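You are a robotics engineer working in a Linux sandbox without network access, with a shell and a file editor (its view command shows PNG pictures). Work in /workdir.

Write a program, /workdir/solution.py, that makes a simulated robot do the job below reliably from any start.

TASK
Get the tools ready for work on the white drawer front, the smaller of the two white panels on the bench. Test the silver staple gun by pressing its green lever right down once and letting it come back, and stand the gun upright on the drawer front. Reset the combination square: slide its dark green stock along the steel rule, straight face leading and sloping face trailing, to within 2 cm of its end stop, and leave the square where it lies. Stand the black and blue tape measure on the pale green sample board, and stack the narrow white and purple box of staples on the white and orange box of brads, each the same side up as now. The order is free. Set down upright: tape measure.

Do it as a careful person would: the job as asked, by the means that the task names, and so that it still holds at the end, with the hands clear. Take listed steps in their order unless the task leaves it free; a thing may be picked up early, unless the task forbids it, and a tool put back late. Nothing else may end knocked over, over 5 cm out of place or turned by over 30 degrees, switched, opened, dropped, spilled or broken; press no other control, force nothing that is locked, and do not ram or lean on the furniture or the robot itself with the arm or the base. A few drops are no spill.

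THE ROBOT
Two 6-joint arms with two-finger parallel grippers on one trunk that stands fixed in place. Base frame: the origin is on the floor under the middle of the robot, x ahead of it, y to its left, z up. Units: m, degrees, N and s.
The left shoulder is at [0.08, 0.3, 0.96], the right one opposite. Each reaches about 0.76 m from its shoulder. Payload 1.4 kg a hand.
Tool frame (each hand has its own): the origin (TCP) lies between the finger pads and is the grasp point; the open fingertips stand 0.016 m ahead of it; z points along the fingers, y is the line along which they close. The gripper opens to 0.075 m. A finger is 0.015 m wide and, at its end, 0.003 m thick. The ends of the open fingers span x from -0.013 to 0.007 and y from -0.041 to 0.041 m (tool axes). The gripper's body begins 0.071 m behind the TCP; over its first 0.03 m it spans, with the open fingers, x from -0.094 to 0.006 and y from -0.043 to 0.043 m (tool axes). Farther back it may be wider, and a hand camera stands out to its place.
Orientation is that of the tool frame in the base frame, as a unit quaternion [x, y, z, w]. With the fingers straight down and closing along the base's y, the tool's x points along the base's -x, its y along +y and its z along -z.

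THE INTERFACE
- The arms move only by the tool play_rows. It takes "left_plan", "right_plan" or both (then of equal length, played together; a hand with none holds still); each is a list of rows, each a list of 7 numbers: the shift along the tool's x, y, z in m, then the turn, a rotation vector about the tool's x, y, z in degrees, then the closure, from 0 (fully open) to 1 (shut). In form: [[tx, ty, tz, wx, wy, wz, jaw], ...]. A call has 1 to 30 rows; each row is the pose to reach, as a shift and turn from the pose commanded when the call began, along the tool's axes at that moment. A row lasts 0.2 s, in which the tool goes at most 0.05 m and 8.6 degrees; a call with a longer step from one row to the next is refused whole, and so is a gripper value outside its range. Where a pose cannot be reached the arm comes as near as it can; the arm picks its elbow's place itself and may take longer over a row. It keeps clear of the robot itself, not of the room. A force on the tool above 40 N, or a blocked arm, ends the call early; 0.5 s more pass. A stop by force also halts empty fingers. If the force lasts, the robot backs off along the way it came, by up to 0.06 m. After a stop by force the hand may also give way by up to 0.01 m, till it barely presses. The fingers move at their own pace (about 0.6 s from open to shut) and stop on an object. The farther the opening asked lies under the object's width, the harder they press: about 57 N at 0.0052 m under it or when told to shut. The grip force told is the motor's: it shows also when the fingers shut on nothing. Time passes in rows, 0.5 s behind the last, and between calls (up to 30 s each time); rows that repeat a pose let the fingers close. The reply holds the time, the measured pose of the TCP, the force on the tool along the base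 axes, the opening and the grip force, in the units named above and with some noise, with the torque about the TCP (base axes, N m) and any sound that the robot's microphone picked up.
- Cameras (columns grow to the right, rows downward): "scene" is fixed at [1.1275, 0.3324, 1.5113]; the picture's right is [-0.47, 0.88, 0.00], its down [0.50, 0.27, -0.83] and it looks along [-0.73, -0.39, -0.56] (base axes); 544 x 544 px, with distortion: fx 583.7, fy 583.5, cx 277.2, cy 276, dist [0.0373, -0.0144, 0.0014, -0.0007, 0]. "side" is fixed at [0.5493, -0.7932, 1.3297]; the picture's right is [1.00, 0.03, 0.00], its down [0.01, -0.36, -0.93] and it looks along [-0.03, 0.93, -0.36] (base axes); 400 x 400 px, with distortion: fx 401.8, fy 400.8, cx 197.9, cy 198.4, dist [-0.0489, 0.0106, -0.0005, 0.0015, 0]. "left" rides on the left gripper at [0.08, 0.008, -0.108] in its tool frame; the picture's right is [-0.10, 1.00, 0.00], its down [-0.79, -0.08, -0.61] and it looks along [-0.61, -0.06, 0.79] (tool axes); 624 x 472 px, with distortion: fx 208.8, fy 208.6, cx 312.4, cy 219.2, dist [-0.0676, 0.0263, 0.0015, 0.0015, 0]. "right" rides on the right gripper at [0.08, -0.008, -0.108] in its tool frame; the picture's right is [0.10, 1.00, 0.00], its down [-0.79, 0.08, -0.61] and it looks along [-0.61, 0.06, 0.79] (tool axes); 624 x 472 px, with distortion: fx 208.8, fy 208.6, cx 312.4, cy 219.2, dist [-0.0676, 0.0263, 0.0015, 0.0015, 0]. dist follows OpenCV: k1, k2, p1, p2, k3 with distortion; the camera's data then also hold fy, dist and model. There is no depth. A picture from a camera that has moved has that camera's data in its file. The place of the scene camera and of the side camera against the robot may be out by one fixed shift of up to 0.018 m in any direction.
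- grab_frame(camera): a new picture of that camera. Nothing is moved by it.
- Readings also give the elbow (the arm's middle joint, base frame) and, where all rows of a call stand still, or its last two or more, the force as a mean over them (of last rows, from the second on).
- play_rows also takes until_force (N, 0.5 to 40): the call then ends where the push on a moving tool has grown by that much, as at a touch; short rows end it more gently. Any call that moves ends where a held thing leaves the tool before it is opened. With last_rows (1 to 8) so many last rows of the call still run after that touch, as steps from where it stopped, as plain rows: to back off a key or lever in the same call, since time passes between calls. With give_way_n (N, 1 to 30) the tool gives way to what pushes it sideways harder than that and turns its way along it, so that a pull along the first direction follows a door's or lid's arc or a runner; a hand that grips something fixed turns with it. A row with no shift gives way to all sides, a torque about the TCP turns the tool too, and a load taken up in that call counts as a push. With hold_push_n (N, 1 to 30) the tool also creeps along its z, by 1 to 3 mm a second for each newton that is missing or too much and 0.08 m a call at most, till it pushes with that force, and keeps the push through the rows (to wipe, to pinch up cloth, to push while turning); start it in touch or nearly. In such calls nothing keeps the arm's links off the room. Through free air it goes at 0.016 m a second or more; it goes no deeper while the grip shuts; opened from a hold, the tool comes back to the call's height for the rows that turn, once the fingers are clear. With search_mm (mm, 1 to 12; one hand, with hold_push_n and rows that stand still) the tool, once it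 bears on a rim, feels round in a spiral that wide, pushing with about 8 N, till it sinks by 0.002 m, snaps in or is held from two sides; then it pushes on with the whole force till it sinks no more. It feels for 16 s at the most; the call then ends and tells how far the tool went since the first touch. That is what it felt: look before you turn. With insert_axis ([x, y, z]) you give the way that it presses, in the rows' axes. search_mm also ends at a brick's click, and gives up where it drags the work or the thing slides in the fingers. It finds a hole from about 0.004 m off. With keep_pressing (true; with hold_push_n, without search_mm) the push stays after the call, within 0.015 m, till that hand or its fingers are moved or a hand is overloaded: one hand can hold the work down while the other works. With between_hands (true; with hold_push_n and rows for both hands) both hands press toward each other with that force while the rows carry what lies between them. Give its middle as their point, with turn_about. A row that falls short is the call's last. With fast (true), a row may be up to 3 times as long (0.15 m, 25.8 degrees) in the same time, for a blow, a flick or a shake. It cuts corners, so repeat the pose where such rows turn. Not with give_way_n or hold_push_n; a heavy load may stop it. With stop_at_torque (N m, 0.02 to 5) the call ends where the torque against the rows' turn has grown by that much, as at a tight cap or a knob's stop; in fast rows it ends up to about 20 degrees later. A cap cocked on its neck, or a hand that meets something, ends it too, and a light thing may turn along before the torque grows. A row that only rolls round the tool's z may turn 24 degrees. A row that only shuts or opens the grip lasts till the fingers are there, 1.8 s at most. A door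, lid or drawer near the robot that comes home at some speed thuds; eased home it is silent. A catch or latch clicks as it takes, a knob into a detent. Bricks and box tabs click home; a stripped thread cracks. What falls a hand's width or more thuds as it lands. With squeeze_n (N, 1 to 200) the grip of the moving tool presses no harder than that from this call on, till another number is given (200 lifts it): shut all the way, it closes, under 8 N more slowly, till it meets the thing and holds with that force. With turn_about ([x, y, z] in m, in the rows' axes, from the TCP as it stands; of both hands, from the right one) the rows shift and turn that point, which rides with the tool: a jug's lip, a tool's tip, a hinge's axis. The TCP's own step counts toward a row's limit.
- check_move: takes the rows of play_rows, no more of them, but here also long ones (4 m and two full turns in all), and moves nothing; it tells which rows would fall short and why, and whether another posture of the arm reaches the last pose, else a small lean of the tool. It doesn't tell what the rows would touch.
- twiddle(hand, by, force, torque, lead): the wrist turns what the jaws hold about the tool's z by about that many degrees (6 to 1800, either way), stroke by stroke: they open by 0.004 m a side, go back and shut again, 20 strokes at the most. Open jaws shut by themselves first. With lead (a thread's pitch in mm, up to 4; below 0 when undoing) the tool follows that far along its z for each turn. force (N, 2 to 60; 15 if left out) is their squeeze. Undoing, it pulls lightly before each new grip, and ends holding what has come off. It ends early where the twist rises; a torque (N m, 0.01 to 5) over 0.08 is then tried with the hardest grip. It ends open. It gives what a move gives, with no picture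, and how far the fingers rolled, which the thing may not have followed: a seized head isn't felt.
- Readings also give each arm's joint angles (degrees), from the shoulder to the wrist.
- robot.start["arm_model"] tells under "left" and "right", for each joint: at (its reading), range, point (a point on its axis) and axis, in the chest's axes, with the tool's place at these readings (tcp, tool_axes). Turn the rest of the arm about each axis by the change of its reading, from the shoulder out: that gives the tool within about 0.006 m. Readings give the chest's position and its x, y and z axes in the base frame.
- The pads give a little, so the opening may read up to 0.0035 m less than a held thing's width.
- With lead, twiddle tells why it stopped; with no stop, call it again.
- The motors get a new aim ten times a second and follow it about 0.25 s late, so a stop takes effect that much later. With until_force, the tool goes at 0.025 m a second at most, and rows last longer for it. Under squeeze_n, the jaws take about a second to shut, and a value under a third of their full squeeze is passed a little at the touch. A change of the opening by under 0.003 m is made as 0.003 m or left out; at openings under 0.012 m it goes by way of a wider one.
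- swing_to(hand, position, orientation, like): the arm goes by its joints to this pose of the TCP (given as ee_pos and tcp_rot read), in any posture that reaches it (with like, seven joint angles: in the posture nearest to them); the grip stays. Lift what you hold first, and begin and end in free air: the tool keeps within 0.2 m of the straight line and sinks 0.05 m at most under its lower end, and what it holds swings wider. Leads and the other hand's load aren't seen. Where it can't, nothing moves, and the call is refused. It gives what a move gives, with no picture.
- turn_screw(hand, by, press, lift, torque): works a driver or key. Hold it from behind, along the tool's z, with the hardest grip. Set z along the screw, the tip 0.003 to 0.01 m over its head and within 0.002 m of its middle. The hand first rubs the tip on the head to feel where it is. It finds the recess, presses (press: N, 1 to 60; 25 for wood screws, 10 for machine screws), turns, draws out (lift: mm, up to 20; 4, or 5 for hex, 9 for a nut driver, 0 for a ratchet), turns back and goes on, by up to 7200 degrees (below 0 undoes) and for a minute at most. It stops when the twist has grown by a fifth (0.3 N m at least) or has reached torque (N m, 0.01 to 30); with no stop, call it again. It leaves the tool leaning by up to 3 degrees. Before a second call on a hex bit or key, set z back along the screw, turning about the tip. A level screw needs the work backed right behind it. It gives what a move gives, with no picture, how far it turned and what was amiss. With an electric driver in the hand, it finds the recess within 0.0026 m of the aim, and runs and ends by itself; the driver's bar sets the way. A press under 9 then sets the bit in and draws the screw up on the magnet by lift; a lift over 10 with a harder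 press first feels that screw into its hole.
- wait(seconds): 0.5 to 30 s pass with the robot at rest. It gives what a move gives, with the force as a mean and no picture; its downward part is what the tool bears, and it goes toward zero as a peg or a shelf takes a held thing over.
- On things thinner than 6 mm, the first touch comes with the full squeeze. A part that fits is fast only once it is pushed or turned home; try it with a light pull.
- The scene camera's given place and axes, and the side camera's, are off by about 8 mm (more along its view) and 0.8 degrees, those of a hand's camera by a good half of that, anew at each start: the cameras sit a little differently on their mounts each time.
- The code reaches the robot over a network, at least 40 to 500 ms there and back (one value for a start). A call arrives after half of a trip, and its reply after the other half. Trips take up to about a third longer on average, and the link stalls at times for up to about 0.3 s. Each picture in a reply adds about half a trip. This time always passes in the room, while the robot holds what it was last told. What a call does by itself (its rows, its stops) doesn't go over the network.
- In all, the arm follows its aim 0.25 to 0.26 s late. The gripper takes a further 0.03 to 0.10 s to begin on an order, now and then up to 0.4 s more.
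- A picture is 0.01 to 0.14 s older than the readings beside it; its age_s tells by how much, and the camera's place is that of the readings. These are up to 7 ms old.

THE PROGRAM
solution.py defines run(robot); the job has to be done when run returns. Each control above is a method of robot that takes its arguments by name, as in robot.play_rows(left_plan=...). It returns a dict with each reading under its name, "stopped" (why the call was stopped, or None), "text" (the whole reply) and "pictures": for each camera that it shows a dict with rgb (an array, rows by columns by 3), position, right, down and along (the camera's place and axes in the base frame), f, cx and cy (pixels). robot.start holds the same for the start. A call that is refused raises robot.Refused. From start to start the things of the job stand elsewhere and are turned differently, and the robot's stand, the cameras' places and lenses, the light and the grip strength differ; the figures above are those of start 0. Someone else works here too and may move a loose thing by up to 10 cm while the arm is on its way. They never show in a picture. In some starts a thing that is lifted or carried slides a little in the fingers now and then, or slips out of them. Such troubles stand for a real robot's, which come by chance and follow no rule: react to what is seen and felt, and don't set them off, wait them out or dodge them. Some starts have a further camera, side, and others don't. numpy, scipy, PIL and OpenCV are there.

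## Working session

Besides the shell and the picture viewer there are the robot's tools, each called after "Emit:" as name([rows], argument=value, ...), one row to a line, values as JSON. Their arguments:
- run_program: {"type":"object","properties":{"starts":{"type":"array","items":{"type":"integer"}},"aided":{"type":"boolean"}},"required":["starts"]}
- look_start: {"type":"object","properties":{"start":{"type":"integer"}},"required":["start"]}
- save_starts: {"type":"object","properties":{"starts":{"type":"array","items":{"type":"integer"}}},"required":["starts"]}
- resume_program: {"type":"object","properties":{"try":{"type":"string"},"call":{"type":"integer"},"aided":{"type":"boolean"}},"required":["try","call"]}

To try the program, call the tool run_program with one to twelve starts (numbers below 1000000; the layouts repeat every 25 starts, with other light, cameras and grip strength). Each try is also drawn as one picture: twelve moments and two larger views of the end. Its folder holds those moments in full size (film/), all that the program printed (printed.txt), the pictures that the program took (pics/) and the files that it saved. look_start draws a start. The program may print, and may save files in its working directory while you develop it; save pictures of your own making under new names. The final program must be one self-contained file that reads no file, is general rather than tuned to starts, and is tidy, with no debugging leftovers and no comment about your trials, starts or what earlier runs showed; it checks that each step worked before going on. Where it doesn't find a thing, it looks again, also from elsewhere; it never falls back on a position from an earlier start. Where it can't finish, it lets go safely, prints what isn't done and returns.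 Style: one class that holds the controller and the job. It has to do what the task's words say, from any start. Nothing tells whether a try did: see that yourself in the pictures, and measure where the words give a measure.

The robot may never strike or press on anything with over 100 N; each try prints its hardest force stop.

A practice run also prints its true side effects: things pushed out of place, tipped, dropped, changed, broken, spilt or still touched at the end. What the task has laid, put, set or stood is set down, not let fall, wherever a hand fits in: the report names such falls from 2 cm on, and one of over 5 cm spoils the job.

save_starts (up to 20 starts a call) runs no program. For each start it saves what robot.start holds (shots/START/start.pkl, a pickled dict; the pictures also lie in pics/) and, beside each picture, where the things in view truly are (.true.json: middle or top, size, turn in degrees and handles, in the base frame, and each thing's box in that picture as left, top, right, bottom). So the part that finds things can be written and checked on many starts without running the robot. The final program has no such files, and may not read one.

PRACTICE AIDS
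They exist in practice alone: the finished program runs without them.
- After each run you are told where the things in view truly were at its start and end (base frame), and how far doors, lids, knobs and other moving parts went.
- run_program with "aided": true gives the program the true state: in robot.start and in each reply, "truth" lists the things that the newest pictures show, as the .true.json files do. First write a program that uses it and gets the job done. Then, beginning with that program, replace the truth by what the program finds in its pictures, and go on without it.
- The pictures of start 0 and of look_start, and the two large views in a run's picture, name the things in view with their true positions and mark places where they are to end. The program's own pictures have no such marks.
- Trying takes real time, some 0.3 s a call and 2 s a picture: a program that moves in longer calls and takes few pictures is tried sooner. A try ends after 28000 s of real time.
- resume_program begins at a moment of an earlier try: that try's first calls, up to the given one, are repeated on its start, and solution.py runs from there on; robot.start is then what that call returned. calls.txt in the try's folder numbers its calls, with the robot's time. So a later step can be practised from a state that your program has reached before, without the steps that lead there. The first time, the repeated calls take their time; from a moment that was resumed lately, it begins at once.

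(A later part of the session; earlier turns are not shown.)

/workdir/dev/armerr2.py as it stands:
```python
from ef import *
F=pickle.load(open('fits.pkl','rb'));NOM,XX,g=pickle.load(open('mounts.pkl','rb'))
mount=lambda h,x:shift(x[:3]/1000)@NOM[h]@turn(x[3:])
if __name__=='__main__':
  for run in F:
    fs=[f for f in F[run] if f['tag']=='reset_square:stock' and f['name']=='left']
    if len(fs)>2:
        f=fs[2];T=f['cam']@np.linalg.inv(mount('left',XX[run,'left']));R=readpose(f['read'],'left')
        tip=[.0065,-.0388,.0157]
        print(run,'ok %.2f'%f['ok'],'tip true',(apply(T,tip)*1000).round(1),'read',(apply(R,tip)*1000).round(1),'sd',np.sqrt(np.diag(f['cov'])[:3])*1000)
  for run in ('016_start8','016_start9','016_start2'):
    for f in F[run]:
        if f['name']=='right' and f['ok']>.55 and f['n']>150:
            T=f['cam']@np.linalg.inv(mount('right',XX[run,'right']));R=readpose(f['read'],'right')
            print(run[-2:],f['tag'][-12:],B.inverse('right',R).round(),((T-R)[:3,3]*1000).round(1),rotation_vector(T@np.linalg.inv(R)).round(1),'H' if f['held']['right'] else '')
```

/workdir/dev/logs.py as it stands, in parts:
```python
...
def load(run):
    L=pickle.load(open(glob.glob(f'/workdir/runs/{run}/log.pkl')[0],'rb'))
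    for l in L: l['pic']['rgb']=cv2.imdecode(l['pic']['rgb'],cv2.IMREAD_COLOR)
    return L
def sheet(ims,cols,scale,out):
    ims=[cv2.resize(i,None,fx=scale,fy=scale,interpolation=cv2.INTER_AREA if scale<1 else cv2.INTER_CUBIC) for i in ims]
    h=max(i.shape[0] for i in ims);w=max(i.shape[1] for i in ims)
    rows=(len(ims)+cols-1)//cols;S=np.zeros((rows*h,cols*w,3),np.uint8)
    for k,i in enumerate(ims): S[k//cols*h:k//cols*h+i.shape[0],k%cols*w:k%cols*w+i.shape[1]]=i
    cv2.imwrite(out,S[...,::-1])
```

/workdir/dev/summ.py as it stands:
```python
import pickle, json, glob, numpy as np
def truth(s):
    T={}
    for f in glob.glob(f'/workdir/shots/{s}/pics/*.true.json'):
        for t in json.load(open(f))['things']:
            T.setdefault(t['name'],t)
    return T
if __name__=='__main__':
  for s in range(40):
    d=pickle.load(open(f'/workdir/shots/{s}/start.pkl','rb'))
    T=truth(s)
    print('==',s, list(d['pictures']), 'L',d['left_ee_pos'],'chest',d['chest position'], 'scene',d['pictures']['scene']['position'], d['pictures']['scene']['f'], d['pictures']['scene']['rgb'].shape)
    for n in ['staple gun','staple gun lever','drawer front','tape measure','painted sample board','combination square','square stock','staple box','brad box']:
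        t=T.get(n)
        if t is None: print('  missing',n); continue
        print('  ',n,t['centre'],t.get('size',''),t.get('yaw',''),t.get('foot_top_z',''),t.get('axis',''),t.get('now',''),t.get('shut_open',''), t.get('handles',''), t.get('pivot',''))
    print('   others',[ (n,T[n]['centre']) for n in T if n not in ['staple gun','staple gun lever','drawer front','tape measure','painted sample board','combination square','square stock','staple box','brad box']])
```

```bash
cd /workdir; cat src/3_job.py; cat src/aided.py
```

```text
    # ---------------------------------------------------------------- taking and setting down

    def bearing(self, hand):
        """Force and torque with which the hand carries what it holds."""
        name, in_hand = self.held[hand]
        tool = self.true_pose(hand)
        middle = apply(tool @ in_hand, [GUN_BALANCE if name == "gun" else 0, 0, 0.03])
        force = WEIGHT[name] * Z
        return np.r_[force, np.cross(middle - tool[:3, 3], force)]

    def approach(self, hand, name, grasp, opening, distances):
        """Brings the open fingers to a grasp, given in the thing's frame, looking on the way."""
        planned = self.things[name]
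        self.opening[hand] = opening
        for index, distance in enumerate(distances):
            pose = self.things[name] @ grasp @ shift(-distance * Z)
            if index:
                self.glide(hand, pose)
            else:
                self.travel(hand, self.joints_for(hand, pose))
            self.inspect(hand, name)
        self.glide(hand, self.things[name] @ grasp, 0.04)
        self.settle(hand)
        self.inspect(hand, name)

    def take(self, hand, name):
        if abs(self.grip(hand, 0) - THICKNESS[name]) > 0.006:
            raise RuntimeError(f"the fingers didn't close on the {name}")
        in_hand = np.linalg.inv(self.true_pose(hand)) @ self.things.pop(name)
        if name != "gun":  # the pads draw a light thing to their middle and square it up
            across = in_hand[:3, 1]
            in_hand = turn(np.degrees(np.cross(across, np.sign(across[1]) * Y))) @ in_hand
            in_hand[1, 3] = 0
        self.held[hand] = name, in_hand

    def carry(self, hand, poses, speed=0.06, **options):
        """Takes the held thing through poses of its own."""
        self.glide(hand, np.array(poses) @ np.linalg.inv(self.held[hand][1]), speed, **options)

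    def set_down(self, hand, place, opening, back):
        name, in_hand = self.held[hand]
        self.carry(hand, [shift(0.004 * Z) @ place], 0.03)
        self.note("low", hand, name)
        self.carry(hand, [shift(-0.002 * Z) @ place], 0.02, push=np.zeros(6))
        self.note("down", hand, name)
        self.things[name], self.held[hand] = place, None
        self.grip(hand, opening)
        self.glide(hand, place @ np.linalg.inv(in_hand) @ shift(-back * Z), 0.05)
        self.note("left", hand, name)
        self.inspect(hand, name)

    def plan_transfer(self, name, places, costs):
        """Cheapest way to take a thing to one of the places: cost, hand, grasp, opening, place."""
        start = self.things[name]
        lift = shift((max(places[0, 2, 3] - start[2, 3], 0) + 0.015) * Z)
        options = []
        for hand, side, tilt, (height, opening, awkward) in product(
                SIDE, (1, -1), np.arange(-52.5, 53, 7.5), GRIPS[name]):
            pointing = apply(turn(Y, tilt), -Z)
            middle = height + FINGERTIP * (1 if name == "tape" else -pointing[2])
            grasp = tool_pose(middle * Z, pointing, side * Y) @ shift(0.002 * X)
            (pick,), (lean,) = self.reach(hand, start @ grasp, 2)
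            if lean > 10 or self.room(pick) < 2:
                continue
            ends = self.inverse(hand, shift([[[0, 0, 0]], [[0, 0, 0.015]]]) @ places @ grasp)
            room = self.room(ends).min(0)
            cost = (costs + awkward + abs(tilt) / 45 + lean / 4 + np.maximum(10 - room, 0) / 5
                    + max(8 - self.room(pick), 0) / 10 + np.abs(ends[0, :, 4]) / 90
                    + np.abs(wrap(heading(places) - heading(start))) / 120
                    + np.abs(ends[0, :, 5] - pick[5]) / 240)
            cost[room < 1] = np.inf
            options += [(cost[i], hand, grasp, opening, places[i], np.array([pick, ends[0, i]]))
                        for i in np.argsort(cost)[:3] if room[i] > 1]
        best = (np.inf,)
        for cost, hand, grasp, opening, place, ends in sorted(options, key=lambda option: option[0]):
            if cost > best[0]:
                break
            level = shift((start[2, 3] - place[2, 3]) * Z) @ place
            way, leans = self.reach(hand, lift @ blend(start, level, np.linspace(0, 1, 8)) @ grasp)
            if np.abs(np.diff(way, axis=0)).max() > 50 or self.room(way).min() < 0 or leans.max() > 20:
                continue
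            gap = self.clearance(hand, np.vstack([ends, way]), opening,
                                 (name, "bench", "board", "brads", "rule")).min()
            low = self.clearance(hand, ends, opening, (name,)).min()
            cost += leans.max() / 20 + max(0.015 - gap, 0) / 0.004 + max(0.003 - low, 0) / 0.001
            if gap > 0.002 and cost < best[0]:
                best = cost, hand, grasp, opening, place
        return best

    def relay_places(self, name, target):
        """Free places on the bench between a thing and where it has to go, with their costs."""
        start, brads = self.things[name], self.things["brads"]
        places = np.array([shift([brads[0, 3] + x, y, BENCH]) @ turn(Z, angle)
                           for x in (0, 0.015) for angle in range(0, 360, 30)
                           for y in np.linspace(start[1, 3], target[1, 3], 12)])
        ends = np.linspace(-0.035, 0.035, 5)[:, None] * X + 0.01 * Z
        free = self.gap_to_things(apply(places, ends), 0.02, (name, "bench")) > 0.02
        costs = 20 * np.abs(places[:, 1, 3] - target[1, 3]) + np.abs(wrap(heading(places) - 90, 180)) / 45
        return places[free], costs[free]

    def move_thing(self, name, support, spots, costs):
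        """Puts a thing on one of the spots of its support, by way of the bench if it is too far."""
        places = self.things[support] @ spots
        plan = self.plan_transfer(name, places, costs)
        if plan[0] > 4.5:
            relay = self.plan_transfer(name, *self.relay_places(name, places[0]))
            if relay[0] < plan[0] + 3:
                self.transfer(name, None, *relay)
                plan = self.plan_transfer(name, self.things[support] @ spots, costs)
        if plan[0] == np.inf:
            raise RuntimeError(f"there is no way to move the {name}")
        self.transfer(name, support, *plan)

    def transfer(self, name, support, cost, hand, grasp, opening, place):
        print(name, hand, round(cost, 1), "tilt", np.degrees(np.arcsin(grasp[0, 2])).round(), opening, grasp[2, 3].round(3),
              "turn", wrap(heading(place) - heading(self.things[name])).round(), "" if support else place[:2, 3])
        spot = np.linalg.inv(self.things[support]) @ place if support else None
        self.approach(hand, name, grasp, opening, (0.065, 0.035) if name == "tape" else (0.06, 0.03))
        start = self.things[name]
        lift = max(place[2, 3] - start[2, 3], 0) + 0.015
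        self.take(hand, name)
        self.note("taken", hand, name)
        self.carry(hand, [shift(0.004 * Z) @ start], push=self.bearing(hand))
        self.carry(hand, [shift(lift * Z) @ start], 0.05)
        self.note("lifted", hand, name)
        self.inspect(hand, name)
        if support:
            place = self.things[support] @ spot
        self.carry(hand, [shift((start[2, 3] + lift - place[2, 3]) * Z) @ place], 0.08)
        self.settle(hand)
        self.note("over", hand, name)
        if support:
            self.inspect(hand, support)
            place = self.things[support] @ spot
        self.set_down(hand, place, opening, 0.06)
        self.travel(hand, PARKED)

    # ---------------------------------------------------------------- the job

    def test_gun(self):
        """Pinches the end of the lever, so the gun can't tip, and presses until it fires."""
        hand, reach = "right", 0.120
        gun = self.things["gun"]
        end = np.array([LEVER_PIVOT + reach, 0, LEVER_HEIGHT])
        for lean in range(0, 40):
            pointing = apply(turn(X, lean), -Z)
            grasp = tool_pose(end - 0.009 * pointing / -pointing[2], pointing, Y)
            if self.room(self.inverse(hand, shift(0.006 * Z) @ gun @ grasp)) > 1:
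                break
        self.approach(hand, "gun", grasp, 0.06, (0.05, 0.02))
        width = self.grip(hand, 0)
        self.note("pinch %d" % lean, hand, "gun")
        if abs(width - 0.0225) > 0.005:
            raise RuntimeError("the fingers didn't close on the lever")
        gun, start = self.things["gun"], self.true_pose(hand)
        self.goal[hand] = self.read_joints(hand)
        axis, forward = gun[:3, 1], -gun[:3, 0]

        def pressed(drop):
            angle = min(drop / 0.052, 1) * LEVER_TRAVEL
            inward = reach * (1 - np.cos(np.radians(angle)))
            return self.displace(start, np.r_[inward * forward - drop * Z, 1.1 * angle * axis])

        last = 4
        for force in (8, 12, 16, 19, 21.5, 23.5, 25, 26, 27, 28, 29):
            drop = np.clip(start[2, 3] - self.true_pose(hand)[2, 3] + 0.002 * (force - last), 0, 0.06)
            last = force
            push = np.r_[force * (0.3 * min(drop / 0.052, 1) * forward - Z),
                         0.45 * min(force / 12, 1) * axis]
            self.glide(hand, pressed(drop), 0.04, push=push)
            strain = np.abs(self.inverse(hand, self.aim[hand]) - self.read_joints(hand)).max()
            if force > 23:
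                self.note("press %.1f drop %.1f" % (force, 1000 * (start[2, 3] - self.true_pose(hand)[2, 3])), hand, "gun")
            if strain > 9.0:
                break
        self.glide(hand, [pressed(drop / 2), start], 0.04, push=np.zeros(6))
        self.grip(hand, 0.06)
        self.glide(hand, start @ shift(-0.04 * Z))
        self.note("tested", hand, "gun")
        self.inspect(hand, "gun")

    def stand_gun(self):
        """Takes the gun by its lever with a level hand and stands it in the drawer front's panel."""
        hand, opening = "right", 0.036
        gun, front = self.things["gun"], self.things["front"]
        options = []
        for along in (-0.005, 0.002, 0.009, 0.016):
            for slant in range(-5, 21, 5):
                pointing = apply(turn(Z, slant), Y)
                grasp = tool_pose([GUN_BALANCE + along, 0, LEVER_HEIGHT] + 0.018 * pointing, pointing, Z)
                way = self.inverse(hand, gun @ grasp @ shift(-np.linspace(0, 0.06, 4)[:, None] * Z))
                gap = self.clearance(hand, way, opening).min()
                aside = self.clearance(hand, way, opening, ("gun",)).min()
                cost = 1000 * (max(0.010 - gap, 0) + max(0.018 - aside, 0) / 2) + abs(slant - 5) / 5 + 200 * abs(along)
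                options.append((cost, gap, aside, along, slant, grasp))
        _, gap, aside, along, slant, grasp = min(options, key=lambda option: option[0])
        if front[1, 0] > 0:
            front = front @ turn(Z, 180)
        place = front @ shift([0.05, -0.004, RECESS_FLOOR])
        self.approach(hand, "gun", grasp, opening, (0.06,))
        start = self.things["gun"]
        self.take(hand, "gun")
        self.note("taken", hand, "gun")
        self.snap(hand, "stand_gun:held")
        tool, load = np.linalg.inv(self.held[hand][1]), self.bearing(hand)
        aims = []
        for pose, push, count in ((shift(0.002 * Z) @ start, load, 4), (shift(0.021 * Z) @ start, load, 3),
                                  (shift(0.021 * Z) @ place, load, 12), (shift(0.001 * Z) @ place, load, 5),
                                  (shift(-0.002 * Z) @ place, np.zeros(6), 5)):
            aims += self.aims_along(hand, self.line(hand, pose @ tool), 0, push, count)
        self.send(hand, aims + aims[-1:])
        self.note("down", hand, "gun")
        self.snap(hand, "stand_gun:down")
        self.things["gun"], self.held[hand] = place, None
        self.grip(hand, opening)
        self.glide(hand, place @ tool @ shift(-0.06 * Z), 0.05)
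        self.note("left", hand, "gun")
        self.inspect(hand, "gun")
        self.travel(hand, PARKED)

    def stand_tape(self):
        spots = np.array([shift([x, y, 0.012]) @ turn(Z, angle) for x in (0, -0.04, 0.04)
                          for y in (0, -0.015, 0.015) for angle in range(0, 360, 15)])
        self.move_thing("tape", "board", spots, 10 * np.hypot(spots[:, 0, 3], 2 * spots[:, 1, 3]))

    def stack_boxes(self):
        spots = shift(0.030 * Z) @ turn(Z, np.arange(0, 360, 15))
        self.move_thing("staples", "brads", spots, np.abs(wrap(heading(spots), 180)) / 45)

    def reset_square(self):
        """Pins the rule with the right hand and draws the stock along with a finger of the left."""
        rule, stock = self.things["rule"], self.things["stock"]
        tip = shift([-0.003, 0, -FINGERTIP])
        for lean in range(10, 60):
            pin = rule @ tool_pose([0.13, 0, 0.003], [-0.45, np.tan(np.radians(lean)), -1], -X) @ tip
            if self.room(self.inverse("right", shift(0.02 * Z) @ pin)) > 5:
                break
        self.opening["right"] = 0
        self.travel("right", self.joints_for("right", shift(0.04 * Z) @ pin))
        self.inspect("right", "rule")
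        self.glide("right", shift(0.008 * Z) @ pin)
        self.settle("right")
        self.inspect("right", "rule")
        for lean2 in range(10, 60):
            hook = stock @ turn(Y, 10) @ tool_pose([0, 0, 0], np.tan(np.radians(lean2)) * Y - Z, -X)
            hook[:3, 3] = apply(stock, [0.040, 0, 0.003])
            hook = hook @ shift([-0.003, WIDEST / 2, -FINGERTIP])
            if self.room(self.inverse("left", shift(0.02 * Z) @ hook)) > 5:
                break
        self.opening["left"] = WIDEST
        self.travel("left", self.joints_for("left", shift(0.04 * Z) @ hook))
        self.inspect("left", "stock")
        self.glide("right", pin, push=np.r_[-8 * Z, 0, 0, 0])
        self.note("pinned", "right", "rule")
        self.glide("left", shift(0.008 * Z) @ hook)
        self.settle("left")
        self.inspect("left", "stock")
        self.glide("left", hook, push=np.r_[-1.5 * Z, 0, 0, 0])
        self.note("hooked", "left", "stock")
        along, weight = -rule[:3, 0], np.r_[-1.5 * Z, 0, 0, 0]
        way = 0.08 + (np.linalg.inv(rule) @ stock)[0, 3] - 0.008 + 0.016
        self.glide("left", shift(0.016 * along) @ hook, push=weight + np.r_[4 * along, 0, 0, 0])
        self.note("touched", "left", "stock")
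        self.glide("left", shift(way * along) @ hook, 0.03)
        self.note("slid", "left", "stock")
        self.inspect("left", "stock")
        self.glide("left", shift((way - 0.012) * along) @ hook, push=np.zeros(6))
        self.glide("left", shift(0.04 * Z + (way - 0.015) * along) @ hook)
        self.glide("right", pin, push=np.zeros(6))
        self.glide("right", shift(0.04 * Z) @ pin)
        self.note("done", "right", "rule")
        for hand in SIDE:
            self.inspect(hand, "stock")
        for hand in SIDE:
            self.travel(hand, PARKED)


import pickle, traceback
np.set_printoptions(precision=4, suppress=True, linewidth=200)
NAMES = {"staple gun": "gun", "painted sample board": "board", "drawer front": "front", "combination square": "rule",
         "tape measure": "tape", "staple box": "staples", "brad box": "brads"}
NOTES = []
KNOWN = ("clock", "left", "right", "chest", "heard")
class Aided(BenchJob):
    def send(self, hand, aims, **options):
        try:
            super().send(hand, aims, **options)
        finally:
            odd = [l for l in self.reading["text"].splitlines() if not l.startswith(KNOWN)]
            if odd or self.sounds: NOTES.append(f"TEXT {self.reading['clock']} {odd} {self.sounds}")

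    log = []
    T = {}
    def absorb(self, truth):
        for t in truth or []:
            if t["name"] in NAMES and t["name"] in self.T and NAMES[t["name"]] in self.things:
                d = np.array(t["centre"]) - self.T[t["name"]]["centre"]
                if np.abs(d).max() > 0.015: NOTES.append(f"JUMP {self.reading['clock']} {getattr(self, 'stage', '')} {t['name']} {d} {t['yaw'] - self.T[t['name']]['yaw']} tilt {t['tilt']} R {self.reading['right_ee_pos']} L {self.reading['left_ee_pos']}")
            self.T[t["name"]] = t
        held = [h[0] for h in self.held.values() if h]
        for k, n in NAMES.items():
            if k in self.T and n not in held:
                t = self.T[k]
                self.things[n] = shift([*t["centre"][:2], t["foot_top_z"][0]]) @ turn(Z, t["yaw"])
        if "square stock" in self.T and "rule" in self.things:
            self.things["stock"] = self.things["rule"] @ shift((self.T["square stock"]["now"] - 0.08) * X)
    def snap(self, cam, tag):
        r = self.robot.grab_frame(camera=cam)
        self.absorb(r.get("truth"))
        self.log.append(dict(tag=tag, cam=cam, pic=r["pictures"][cam], truth=dict(self.T), held=dict(self.held),
                             read={k: v for k, v in self.reading.items() if k not in ("pictures", "truth", "arm_model")}))
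    def inspect(self, hand, name):
        self.snap(hand, self.stage + ":" + name)
    def note(self, what, hand, name):
        self.absorb(self.reading.get("truth"))
        key = {v: k for k, v in NAMES.items()}.get(name, "square stock")
        t = self.T[key]
        q = self.read_joints(hand); d = q - self.inverse(hand, self.aim[hand])
        e = (self.read_pose(hand)[:3, 3] - self.forward(hand, self.goal[hand])[:3, 3]) * 1000
        extra = self.T["staple gun lever"]["now"] if name == "gun" else self.T["combination square"]["centre"] if name == "stock" else ""
        NOTES.append(f"  {what:10s} err {e.round(1)} dq {(q - self.goal[hand]).round(1)} defl {d.round(1)} Fz {self.reading[hand + '_wrist_force'][2]} w {self.reading[hand + '_width']} {t['centre']} {t.get('yaw', t.get('now'))} {t.get('tilt', '')} {extra} {self.sounds}")
    def run(self):
        self.absorb(self.robot.start["truth"])
        for hand in SIDE:
            self.glide(hand, shift([-0.02, 0, 0.12]) @ self.read_pose(hand), 0.15)
            self.drive(hand, PARKED)
        for hand in SIDE:
            for k, q in enumerate(([22, 25, 54, 84, 0, 0], [15, 8, 58, 84, 0, 0], [30, 30, 38, 84, 0, 0])):
                self.drive(hand, np.array(q) * [-SIDE[hand], 1, 1, 1, 1, 1]); self.snap(hand, f"survey{k}")
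            self.drive(hand, PARKED)
        self.snap("scene", "scene")
        for step in STEPS:
            self.stage = step; NOTES.append(step)
            try:
                getattr(self, step)()
            except RuntimeError as e:
                print("FAILED", step, e); NOTES.append(f"FAILED {e}")
                for hand in SIDE: self.snap(hand, "failed")
                try:
                    self.robot.wait(seconds=1); self.snap("scene", "failed"); self.note("failed", "right", "gun")
                    for hand in SIDE:
                        self.held[hand] = None; self.push[hand] = np.zeros(6); self.grip(hand, WIDEST)
                        self.glide(hand, shift(0.03 * Z) @ self.true_pose(hand) @ shift(-0.04 * Z)); self.snap("scene", "failed"); self.travel(hand, PARKED)
                except RuntimeError as e:
                    print("no recovery", e); break
        self.snap("scene", "end")
        for l in self.log: l["pic"] = dict(l["pic"], rgb=cv2.imencode(".png", l["pic"]["rgb"])[1])
        open("notes.txt", "w").write("\n".join(NOTES))
        pickle.dump(self.log, open("log.pkl", "wb"))
STEPS = ["test_gun", "stand_gun", "stand_tape", "stack_boxes", "reset_square"]
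def run(robot):
    Aided(robot).run()
```

```bash
cd /workdir; cat dev/ef.py; cat dev/logs.py; cat dev/fing2.py
```

```text
"""prototype: edge model + camera fit against true things"""
import sys,importlib.util,numpy as np,cv2,pickle
sys.path.insert(0,'/workdir/dev')
from logs import *
from scipy.spatial import ConvexHull
from itertools import product
ns={};exec(open('/workdir/src/0_head.py').read()+open('/workdir/src/1_move.py').read(),ns)
globals().update({k:v for k,v in ns.items() if not k.startswith('__')})
B=BenchJob.__new__(BenchJob);B.misplaced={h:np.zeros(6) for h in SIDE}
np.set_printoptions(precision=2,suppress=True,linewidth=200)
def box(x0,x1,y0,y1,z0,z1): return list(product((x0,x1),(y0,y1),(z0,z1)))
def flat(x0,x1,y0,y1,z): return box(x0,x1,y0,y1,z-.1,z)
def arc(r,a0,a1,n,ys,cx=0,cz=33): return [(cx+r*np.cos(a),y,cz+r*np.sin(a)) for a in np.radians(np.linspace(a0,a1,n)) for y in ys]
TONES=dict(white=(-.5,0,1),bright=(0,0,.7),mint=(-1,1,0),green=(-.6,1,-.4),dark=(-.25,-.15,0),purple=(0,-1,1),orange=(1,-.5,-.5),blue=(-.6,0,.6))
PATCH={'gun':[('green',box(-39,85,-11,11,91.5,94.5)+box(-39,85,-10,10,89.3,96.7)+box(-39,85,-7,7,88,98))],
 'board':[('mint',flat(-100,100,-55,55,12))],
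 'front':[('white',flat(-225.2,225.2,-75.3,75.3,19))],
 'rule':[('white',flat(-150,150,-12,12,3))],
 'stock':[('dark',[(x,y,z) for x,y in((-40,12),(38,12),(-22,68),(-40,68)) for z in (0,15)]),('dark',[(x,y,z) for x,y in((-40,68),(-22,68),(-26,100),(-40,100)) for z in (0,15)]),('dark',box(-30,28,-12,12,3,10))],
 'tape':[('dark',arc(33,0,180,13,(-16,16))+box(-35,33,-16,16,0,20))],
 'staples':[('bright',flat(-50,50,-17,10.5,25)),('purple',flat(-50,50,10.5,20,25))],
 'brads':[('bright',flat(-42.5,42.5,-25,15,30)),('orange',flat(-42.5,42.5,15,27.5,30))]}
def outline(name,step=3.):
    rows=[]
    for k,(tone,pts) in enumerate(PATCH[name]):
        pts=np.array(pts,float);h=ConvexHull(pts);mid=pts[h.vertices].mean(0)
        for i,near in enumerate(h.neighbors):
            for j in near:
                if j>i and h.equations[i,:3]@h.equations[j,:3]<.999:
                    a,b=pts[np.intersect1d(h.simplices[i],h.simplices[j])];L=np.linalg.norm(b-a);n=int(round(L/step))
                    for t in (np.arange(n)+.5)/max(n,1): rows.append([(a+t*(b-a))/1000,(b-a)/n/1000,mid/1000,h.equations[i,:3],h.equations[j,:3],TONES[tone],(k,i*100+j,t)])
    rows=np.array(rows)
    if name=='stock':
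        for k,(tone,pts) in enumerate(PATCH[name]):
            eq=ConvexHull(np.array(pts)).equations;rows=rows[(rows[:,6,0]==k)|((rows[:,0]*1000@eq[:,:3].T+eq[:,3]).max(1)>.5)]
    return rows
EDGES={n:outline(n) for n in PATCH}
NAMES={"staple gun":"gun","painted sample board":"board","drawer front":"front","combination square":"rule","tape measure":"tape","staple box":"staples","brad box":"brads"}
def things_of(T,held=()):
    th={}
    for k,n in NAMES.items():
        if k in T and n not in held and T[k]['tilt']<3:
            t=T[k];th[n]=shift([*t['centre'][:2],t['foot_top_z'][0]])@turn(Z,t['yaw'])
    if 'rule' in th and 'square stock' in T: th['stock']=th['rule']@shift((T['square stock']['now']-.08)*X)
    return th
def given(p):
    c=shift(p['position']);c[:3,:3]=np.array([p['right'],p['down'],p['along']]).T
    u,s,vt=np.linalg.svd(c[:3,:3]);c[:3,:3]=u@vt;return c
def project(p,cam,P):
    v=(P-cam[:3,3])@cam[:3,:3];z=np.maximum(v[...,2],1e-3);x=v[...,0]/z;y=v[...,1]/z;k1,k2,p1,p2,k3=p['dist'];r=x*x+y*y;s=1+k1*r+k2*r*r
    return np.stack([p['f']*(x*s+2*p1*x*y+p2*(r+2*x*x))+p['cx'],p['fy']*(y*s+p1*(r+2*y*y)+2*p2*x*y)+p['cy']],-1)
def readpose(r,h):
    P=shift(r[h+'_ee_pos']);P[:3,:3]=Rotation.from_quat(r[h+'_tcp_rot']).as_matrix();return P
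def hidden(c,P,things,balls):
    hid=np.zeros(len(P),bool)
    for n,pose in things.items():
        o=(c-pose[:3,3])@pose[:3,:3];d=(P-c)@pose[:3,:3]+1e-12
        for s in np.array(SOLIDS[n])/1000:
            a,b=(s[::2]+.0012-o)/d,(s[1::2]-.0012-o)/d;t0=np.minimum(a,b).max(1);t1=np.maximum(a,b).min(1)
            hid|=(t0<t1)&(t0>0)&(t0<1)
    C,R=balls;C=C-c;keep=np.linalg.norm(C,axis=1)>R+.03;C,R=C[keep],R[keep]
    L=np.linalg.norm(P-c,axis=1);t=(P-c)/L[:,None]@C.T
    return hid|((t>0)&(t<L[:,None])&((C**2).sum(1)-t**2<(R+.004)**2)).any(1)
def balls_of(l,cam=None):
    out=[]
    for h in SIDE:
        C,R=B.arm_balls(h,B.inverse(h,readpose(l['read'],h)),l['read'][h+'_width'])
        if cam is not None and h==l['cam']:
            C=apply(cam@np.linalg.inv(given(l['pic'])),C);k=np.ones(len(C),bool);k[-11:-6]=False;C,R=C[k],R[k]
        out.append((C,R))
    return np.vstack([o[0] for o in out]),np.concatenate([o[1] for o in out])
def samples(l,cam,things):
    p=l['pic'];rows=[];own=[]
    for n,pose in things.items():
        E=EDGES[n].copy();E[:,:5]=E[:,:5]@pose[:3,:3].T;E[:,[0,2]]+=pose[:3,3];v=cam[:3,3]-E[:,0]
        k=((v*E[:,3]).sum(1)*(v*E[:,4]).sum(1)<0)&(-v@cam[:3,2]>.03);rows.append(E[k]);own+=[n]*k.sum()
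    E=np.vstack(rows);own=np.array(own);u=project(p,cam,E[:,0]);H,W=p['rgb'].shape[:2]
    k=(u>4).all(1)&(u<[W-5,H-5]).all(1);E,own,u=E[k],own[k],u[k]
    k=~hidden(cam[:3,3],E[:,0],things,balls_of(l,cam));E,own,u=E[k],own[k],u[k]
    t=project(p,cam,E[:,0]+E[:,1])-u;L=np.linalg.norm(t,axis=1);n=t[:,::-1]*[1,-1]/L[:,None]
    n*=np.sign(((project(p,cam,E[:,0]+.01*(E[:,2]-E[:,0]))-u)*n).sum(1))[:,None]
    return E,own,u,n,np.minimum(L/6,1)
def logimg(p,s=.7): return np.log(cv2.GaussianBlur(p['rgb'].astype(np.float32),(0,0),s)+12)
def measure(img,E,u,n,k):
    s=np.arange(-k-1.5,k+1.51,.5);g=(u[:,None]+n[:,None]*s[:,None]).astype(np.float32)
    v=(cv2.remap(img,g[...,0],g[...,1],cv2.INTER_CUBIC,borderMode=cv2.BORDER_REPLICATE)*E[:,5][:,None]).sum(-1)
    d=v[:,4:]-v[:,:-4];s=s[2:-2];j=((d*(1-.4*(s/k)**2))[:,1:-1]*((d[:,1:-1]>=d[:,2:])&(d[:,1:-1]>=d[:,:-2]))).argmax(1)+1;i=np.arange(len(j));a,b,c=d[i,j-1],d[i,j],d[i,j+1]
    off=s[j]+.25*np.clip((c-a)/np.maximum(2*b-a-c,1e-6),-1,1)
    return off,b*((b>=a)&(b>=c))
def align(l,cam,things,R=8):
    p=l['pic'];E,own,u,n,w=samples(l,cam,things);img=logimg(p,1.5);E,n,w,own=E[::3],n[::3],w[::3],own[::3]
    for o in set(own): w[own==o]/=np.sqrt(w[own==o].sum())
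    best=[]
    for roll in (-4,0,4):
      g=np.array([(a,b,roll) for a in np.arange(-R,R+.1,.8) for b in np.arange(-R,R+.1,.8)])
      Rm=Rotation.from_rotvec(g,degrees=True).as_matrix();v=(E[:,0]-cam[:3,3])@cam[:3,:3]
      uu=project(p,np.eye(4),np.einsum('nj,gjk->gnk',v,Rm))
      f=lambda q:(cv2.remap(img,q[...,0].astype(np.float32),q[...,1].astype(np.float32),cv2.INTER_LINEAR,borderMode=cv2.BORDER_REPLICATE)*E[:,5]).sum(-1)
      sc=np.clip(f(uu+3*n)-f(uu-3*n),-.05,.2)@w;best.append((sc.max(),tuple(g[sc.argmax()])))
    return cam@turn(np.array(max(best)[1]))
def fit(l,cam,things,ks=(10,7,5,3,3,2),prior=(.02,5)):
    p=l['pic'];img=logimg(p);names=list(things);x=np.zeros(6+3*len(names));cam0=cam;th0=things
    sig=np.r_[[prior[0]]*3,[np.radians(prior[1])]*3,[.0005,.0005,np.radians(.35)]*len(names)]
    for k in ks:
        E,own,u,n,w=samples(l,cam,things);off,st=measure(img,E,u,n,k);P=E[:,0]
        g=np.stack([((project(p,cam,P+1e-5*e)-u)*n).sum(1)/1e-5 for e in np.eye(3)],1)
        J=np.zeros((len(P),len(x)));J[:,:3]=-g;J[:,3:6]=-np.cross(P-cam[:3,3],g)
        for i,nm in enumerate(names):
            m=own==nm;J[m,6+3*i:9+3*i]=np.c_[g[m,:2],np.cross(P[m]-things[nm][:3,3],g[m])[:,2]]
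        d=np.zeros_like(x)
        for it in range(5):
            W=w*np.clip(st/.05-1,0,1)/(1+((off-J@d)/max(k/4,.6))**2);H=J.T*W@J+np.diag(sig**-2.)
            d=np.linalg.solve(H,J.T*W@off-x/sig**2)
        x+=d;cam=B.displace(cam0,np.r_[x[:3],np.degrees(x[3:6])])
        things={nm:B.displace(th0[nm],np.r_[x[6+3*i:8+3*i],0,0,0,np.degrees(x[8+3*i])]) for i,nm in enumerate(names)}
    res=off-J@d;ok=(st>.06)&(abs(res)<1)
    return dict(cam=cam,things=things,ok=(ok@w)/w.sum(),n=w.sum(),cov=np.linalg.inv(H)[:6,:6],E=E,own=own,u=u,nrm=n,res=res,st=st,w=w)
def draw(l,f,sc=2,box=None):
    im=cv2.resize(l['pic']['rgb'],None,fx=sc,fy=sc,interpolation=cv2.INTER_CUBIC)
    for u,r,s in zip(f['u'],f['res'],f['st']):
        q=np.round((u+.5)*sc-.5).astype(int);cv2.circle(im,tuple(q),1,(0,0,255) if s>.06 and abs(r)<1 else (255,0,0),-1)
    return im if box is None else im[box[1]*sc:box[3]*sc,box[0]*sc:box[2]*sc]
def truthfit(l):
    th=things_of(l['truth'],[h[0] for h in l['held'].values() if h]);c=given(l['pic'])
    fs=[fit(l,c0,th) for c0 in (c,align(l,c,th))]
    return max(fs,key=lambda f:f['ok'])
if __name__=='__main__':
    L=load(sys.argv[1]);ims=[]
    for i,l in enumerate(L):
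        f=truthfit(l);c=given(l['pic'])
        print(i,l['tag'],l['cam'],'ok %.2f n %d'%(f['ok'],f['n']),(f['cam']-c)[:3,3]*1000,rotation_vector(f['cam']@np.linalg.inv(c)))
        if str(i) in sys.argv[2:]: ims.append(draw(l,f,2,(110,0,510,240)))
    sheet(ims,2,1,'/workdir/view/a.png')
import pickle,cv2,numpy as np,glob
def load(run):
    L=pickle.load(open(glob.glob(f'/workdir/runs/{run}/log.pkl')[0],'rb'))
    for l in L: l['pic']['rgb']=cv2.imdecode(l['pic']['rgb'],cv2.IMREAD_COLOR)
    return L
def sheet(ims,cols,scale,out):
    ims=[cv2.resize(i,None,fx=scale,fy=scale,interpolation=cv2.INTER_AREA if scale<1 else cv2.INTER_CUBIC) for i in ims]
    h=max(i.shape[0] for i in ims);w=max(i.shape[1] for i in ims)
    rows=(len(ims)+cols-1)//cols;S=np.zeros((rows*h,cols*w,3),np.uint8)
    for k,i in enumerate(ims): S[k//cols*h:k//cols*h+i.shape[0],k%cols*w:k%cols*w+i.shape[1]]=i
    cv2.imwrite(out,S[...,::-1])
from ef import *
from scipy.optimize import least_squares
F=pickle.load(open('fits.pkl','rb'))
# nominal mounts
NOM={}
for h in SIDE:
    Ms=np.array([np.linalg.inv(readpose(f['read'],h))@f['given'] for r in F for f in F[r] if f['name']==h])
    M=shift(Ms[:,:3,3].mean(0));M[:3,:3]=Rotation.from_matrix(Ms[:,:3,:3]).mean().as_matrix();NOM[h]=M;print(h,M[:3,3]*1000,rotation_vector(M).round(3),Ms[:,:3,3].std(0)*1000)
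def pts(g,w):
    xa,xb,yc,yd,ye,yf=g;P=[];T=[];I=[]
    for s in(-1,1):
        for a,b,n in (((xa,0,6),(xb,0,-34),13),((6.5,yc,12),(6.5,yd,-12),8),((6.5,ye,-20),(6.5,yf,-42),7),((6.5,.9,15.7),(6.5,1.7,15.7),2)):
            a,b=[np.array([v[0]/1000,s*(w/2+v[1]/1000),v[2]/1000]) for v in (a,b)]
            for t in np.linspace(0,1,n): P.append(a+t*(b-a));T.append((b-a)/100);I.append([0,s*(w/2+.003),-.03])
    return map(np.array,(P,T,I))
def geom(p,cam,g,w):
    P,T,I=pts(g,w);u=project(p,cam,P);t=project(p,cam,P+T)-u;n=t[:,::-1]*[1,-1];n/=np.linalg.norm(n,axis=1)[:,None]
    n*=np.sign(((project(p,cam,I)-u)*n).sum(1))[:,None];return P,u,n
mount=lambda h,x:shift(x[:3]/1000)@NOM[h]@turn(x[3:])
sets={}
for run in F:
    L=load(run)
    for h in SIDE:
        G={}
        for l in L:
            if l['cam']==h and not l['held'][h] and l['read'][h+'_width']>.03: G.setdefault(round(l['read'][h+'_width']/.002),[]).append(l)
        sets[run,h]=[(np.mean([logimg(l['pic']) for l in ls],0),np.mean([l['read'][h+'_width'] for l in ls]),dict(ls[0]['pic'],rgb=None),len(ls)) for k,ls in sorted(G.items())[::-1] if len(ls)>1]
g=np.array([-11,-37,2.3,6.3,9.3,18.4]);tone=np.zeros((60,7,3));tone[:,5]=(-.4,-.3,-.1)
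XX={}
for (run,h),S in sets.items():
    img,w,p,_=S[0];P,u,n=geom(p,NOM[h],g,w);c=np.array(list(product(np.arange(-16,17,1.5),repeat=3)))
    uu=project(p,NOM[h],P[None]-c[:,None]/1000)
    f=lambda q:cv2.remap(img,q[...,0].astype(np.float32),q[...,1].astype(np.float32),cv2.INTER_LINEAR)@tone[0,5]
    XX[run,h]=np.r_[c[(f(uu+1.5*n)-f(uu-1.5*n)).clip(-.1,.4).sum(1).argmax()],0,0,0]
keys=list(XX)
for k in (4,3,2,2):
    obs={}
    for key in keys:
        obs[key]=[]
        for img,w,p,cnt in sets[key]:
            P,u,n=geom(p,mount(key[1],XX[key]),g,w);off,st=measure(img,tone,u,n,k);obs[key].append((p,w,u+n*off[:,None],n,(st>.15)*1.))
    def res(key,x,g): return np.r_[np.concatenate([((project(p,mount(key[1],x),next(pts(g,w)))-tg)*n).sum(1)*ok/.5 for p,w,tg,n,ok in obs[key]]),x/np.array([5,5,5,.4,.4,.4])]
    for it in range(2):
        Hs=np.zeros((6,6));bs=np.zeros(6);keep=[]
        for key in keys:
            r=res(key,XX[key],g);W=1/(1+r**2);W[-6:]=1
            Jx=np.array([(res(key,XX[key]+1e-3*e,g)-r)/1e-3 for e in np.eye(6)]).T;Jg=np.array([(res(key,XX[key],g+1e-3*e)-r)/1e-3 for e in np.eye(6)]).T
            A=np.linalg.inv(Jx.T*W@Jx);C=Jx.T*W@Jg;bx=Jx.T*W@r;Hs+=Jg.T*W@Jg-C.T@A@C;bs+=Jg.T*W@r-C.T@A@bx;keep.append((A,C,bx))
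        dg=-np.linalg.solve(Hs,bs);g=g+dg
        for key,(A,C,bx) in zip(keys,keep): XX[key]=XX[key]-A@(bx+C@dg)
    print(k,g)
R=[]
for key in keys:
    r=res(key,XX[key],g)[:-6]*.5;R.append(r[:60]);key[1]=='right' and print(key[0][-7:],key[1][0],XX[key].round(1),'%.2f'%np.median(abs(r[r!=0])),[round(s[1]*1000) for s in sets[key]])
print(np.median(R,0).reshape(2,-1).round(1));print('mean',np.mean(list(XX.values()),0),'sd',np.std(list(XX.values()),0))
pickle.dump((NOM,XX,g),open('mounts.pkl','wb'))

ims=[]
for key in keys[:8]:
    img,w,p,_=sets[key][0];sc=6;im=cv2.resize((np.exp(img)-12).clip(0,255).astype(np.uint8),None,fx=sc,fy=sc,interpolation=cv2.INTER_CUBIC)
    P,u,n=geom(p,mount(key[1],XX[key]),g,w)
    for q in u: cv2.circle(im,tuple(np.round((q+.5)*sc-.5).astype(int)),2,(255,0,0),-1)
    for t in (u[28],u[58]):
        x,y=np.round(t*sc).astype(int);ims.append(im[y-40:y+200,x-100:x+100])
sheet(ims,8,1,'/workdir/view/a.png')
```

```bash
cd /workdir/dev; cat armerr3.py; cat fake.py; python -c "
from logs import *
L=load('016_start1')
for i,l in enumerate(L): print(i,l['tag'],l['cam'],end=' | ')
sheet([l['pic']['rgb'] for l in L[:7]]+[L[i]['pic']['rgb'] for i in (7,9,11,12,13)],4,0.75,'/workdir/view/a.png')
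"
```

```text
from armerr2 import *
def vec(A,Bm): return np.r_[A[:3,3]-Bm[:3,3],np.radians(rotation_vector(A@np.linalg.inv(Bm)))]
def cross(v): return np.array([[0,-v[2],v[1]],[v[2],0,-v[0]],[-v[1],v[0],0]])
def basis(h,q):
    T=B.forward(h,q);p=T[:3,3];J=B.jacobian(h,q);R=T[:3,:3];o=np.array([.06,.3*SIDE[h],.96]);e,pi,ya,_=B.links(h,q)
    out=dict(joint=J*np.radians(1))
    out['baseT']=np.c_[np.eye(3),np.zeros((3,3))]/1000
    out['baseR']=np.c_[np.cross(np.eye(3),p-o),np.eye(3)][:2]*np.radians(1)
    out['toolT']=np.c_[R.T,np.zeros((3,3))]/1000
    out['toolR']=np.c_[np.zeros((3,3)),R.T][:2]*np.radians(1)
    out['worldR']=np.c_[np.zeros((3,3)),np.eye(3)]*np.radians(1)
    sh=o+.02*apply(turn(Z,q[0]),X);d=[e[:3,3]-sh,pi[:3,3]-e[:3,3],ya[:3,3]-pi[:3,3]]
    out['links']=np.array([np.r_[v/np.linalg.norm(v),0,0,0] for v in d])/1000
    out['gain']=J*np.radians(q-[0,30,70,60,0,0])[:,None]/100
    w=ya[:3,3]+.06*R[:,2];tq=np.array([J[j,3:]@np.cross(w-pt,-Z) for j,pt in((1,sh),(2,e[:3,3]),(3,pi[:3,3]))])
    out['sag']=J[1:4]*np.radians((tq-[.35,.25,0])/[.3,.3,.13])[:,None]
    return out
DS={}
for run in F:
    for h in SIDE:
        D=[]
        for f in F[run]:
            if f['name']!=h or f['ok']<.62 or f['n']<170 or f['held'][h]: continue
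            if h=='left' and f['tag']=='reset_square:stock' and f['read']['left_ee_pos'][2]<.915: continue
            if h=='right' and f['tag']=='reset_square:stock': continue
            T=f['cam']@np.linalg.inv(mount(h,XX[run,h]-[-1.2,0,3.6,0,0,0]));R=readpose(f['read'],h);q=B.inverse(h,R)
            A=np.eye(6);A[:3,3:]=-cross(T[:3,3]-f['cam'][:3,3])
            D.append((vec(T,R),A@f['cov']@A.T,basis(h,q),q,f['tag']))
        if len(D)>5: DS[run,h]=D
def evidence(sig,noise,jn,report=False):
    tot=0;E=[]
    for key,D in DS.items():
        y=np.concatenate([d[0] for d in D]);Bs=np.hstack([np.vstack([d[2][k]*np.reshape(s,(-1,1)) for k,s in sig.items()]) for d in D])
        C=Bs.T@Bs
        for i,d in enumerate(D): C[6*i:6*i+6,6*i:6*i+6]+=d[1]+np.diag([noise[0]/1000]*3+[np.radians(noise[1])]*3)**2+(d[2]['joint']*np.reshape(jn,(-1,1))).T@(d[2]['joint']*np.reshape(jn,(-1,1)))
        Ci=np.linalg.inv(C);tot+=y@Ci@y+np.linalg.slogdet(C)[1]
        if report:
            tr=np.repeat([d[4].startswith('survey') for d in D],6)
            if tr.any():
                e=(y-C[:,tr]@np.linalg.solve(C[tr][:,tr],y[tr])).reshape(-1,6);E+=[(d[4].split(':')[0],v) for d,v in zip(D,e)]
    if report:
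        for t in sorted({e[0] for e in E}):
            v=np.array([e[1] for e in E if e[0]==t])*([1000]*3+[57.3]*3);print('   ',t,len(v),'mean',v.mean(0).round(1),'rms',np.sqrt((v**2).mean(0)).round(1))
    return tot
from scipy.optimize import minimize
for fam in (['joint'],['joint','baseT'],['joint','toolT'],['joint','baseT','toolT'],['joint','baseT','toolT','toolR'],['joint','baseT','toolT','links'],['joint','baseT','toolT','sag'],['joint','baseT','toolT','gain'],['joint','baseT','toolT','baseR'],['joint','baseT','toolT','worldR']):
    f=lambda x,r=False:evidence(dict(zip(fam,np.exp(x[5:]))),np.exp(x[:2]),np.exp(x[[2,2,2,3,3,4]]),r)
    o=minimize(f,np.r_[-.5,-2,-2,-2,-2,np.zeros(len(fam))],method='L-BFGS-B',options=dict(maxiter=15));print(fam,round(o.fun),np.exp(o.x))
    if fam in(['joint'],['joint','baseT','toolT']): f(o.x,True)
"""kinematic stand-in robot for dry runs"""
import sys,pickle,importlib.util,numpy as np,time
sys.path.insert(0,'/workdir/dev')
from summ import truth
from scipy.spatial.transform import Rotation as Ro
sp=importlib.util.spec_from_file_location('sol','/workdir/solution.py');S=importlib.util.module_from_spec(sp);sp.loader.exec_module(S)
class Fake:
    class Refused(Exception):pass
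    def __init__(s,n):
        s.start=pickle.load(open(f'/workdir/shots/{n}/start.pkl','rb'));s.start['truth']=list(truth(n).values());s.s=dict(s.start);s.rows=0
    def play_rows(s,**k):
        for h in('left','right'):
            if h+'_plan' in k:
                r=k[h+'_plan'][-1];R=Ro.from_quat(s.s[h+'_tcp_rot']);s.rows+=len(k[h+'_plan'])
                s.s[h+'_ee_pos']=list(s.s[h+'_ee_pos']+R.apply(r[:3]));s.s[h+'_tcp_rot']=(R*Ro.from_rotvec(r[3:6],degrees=True)).as_quat()
                s.s[h+'_width']=0.075*(1-r[6]) if r[6]<1 else s.w
        s.s.update(stopped=None,text='heard: thud',truth=None);return dict(s.s)
    def wait(s,seconds):pass
    def grab_frame(s,camera): return dict(pictures=s.start['pictures'])
if __name__=='__main__':
  S.Aided.note=lambda *a:None;S.Aided.settle=lambda *a:None;S.pickle=type('P',(),{'dump':lambda *a:None});S.open=lambda *a:open('/dev/null','w')
  for n in map(int,sys.argv[1:]):
    f=Fake(n);S.Aided.log=[];S.Aided.T={}
    class A(S.Aided):
        def absorb(s,t):
            if t:S.Aided.absorb(s,t)
        def grip(s,h,o):
            f.w={'test_gun':.022,'stand_gun':.01,'stand_tape':.033,'stack_boxes':.04}[s.stage];return S.Aided.grip(s,h,o)
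    t=time.time();print('== start',n);A(f).run();print('rows',f.rows,'cpu',round(time.time()-t,1))
0 survey0 left | 1 survey1 left | 2 survey2 left | 3 survey0 right | 4 survey1 right | 5 survey2 right | 6 scene scene | 7 test_gun:gun right | 8 test_gun:gun right | 9 test_gun:gun right | 10 test_gun:gun right | 11 stand_gun:gun right | 12 stand_gun:gun right | 13 stand_gun:held right | 14 stand_gun:down right | 15 stand_gun:gun right | 16 stand_tape:tape right | 17 stand_tape:tape right | 18 stand_tape:tape right | 19 stand_tape:tape right | 20 stand_tape:board right | 21 stand_tape:tape right | 22 stack_boxes:staples right | 23 stack_boxes:staples right | 24 stack_boxes:staples right | 25 stack_boxes:staples right | 26 stack_boxes:brads right | 27 stack_boxes:staples right | 28 reset_square:rule right | 29 reset_square:rule right | 30 reset_square:stock left | 31 reset_square:stock left | 32 reset_square:stock left | 33 reset_square:stock left | 34 reset_square:stock right | 35 end scene | 
```

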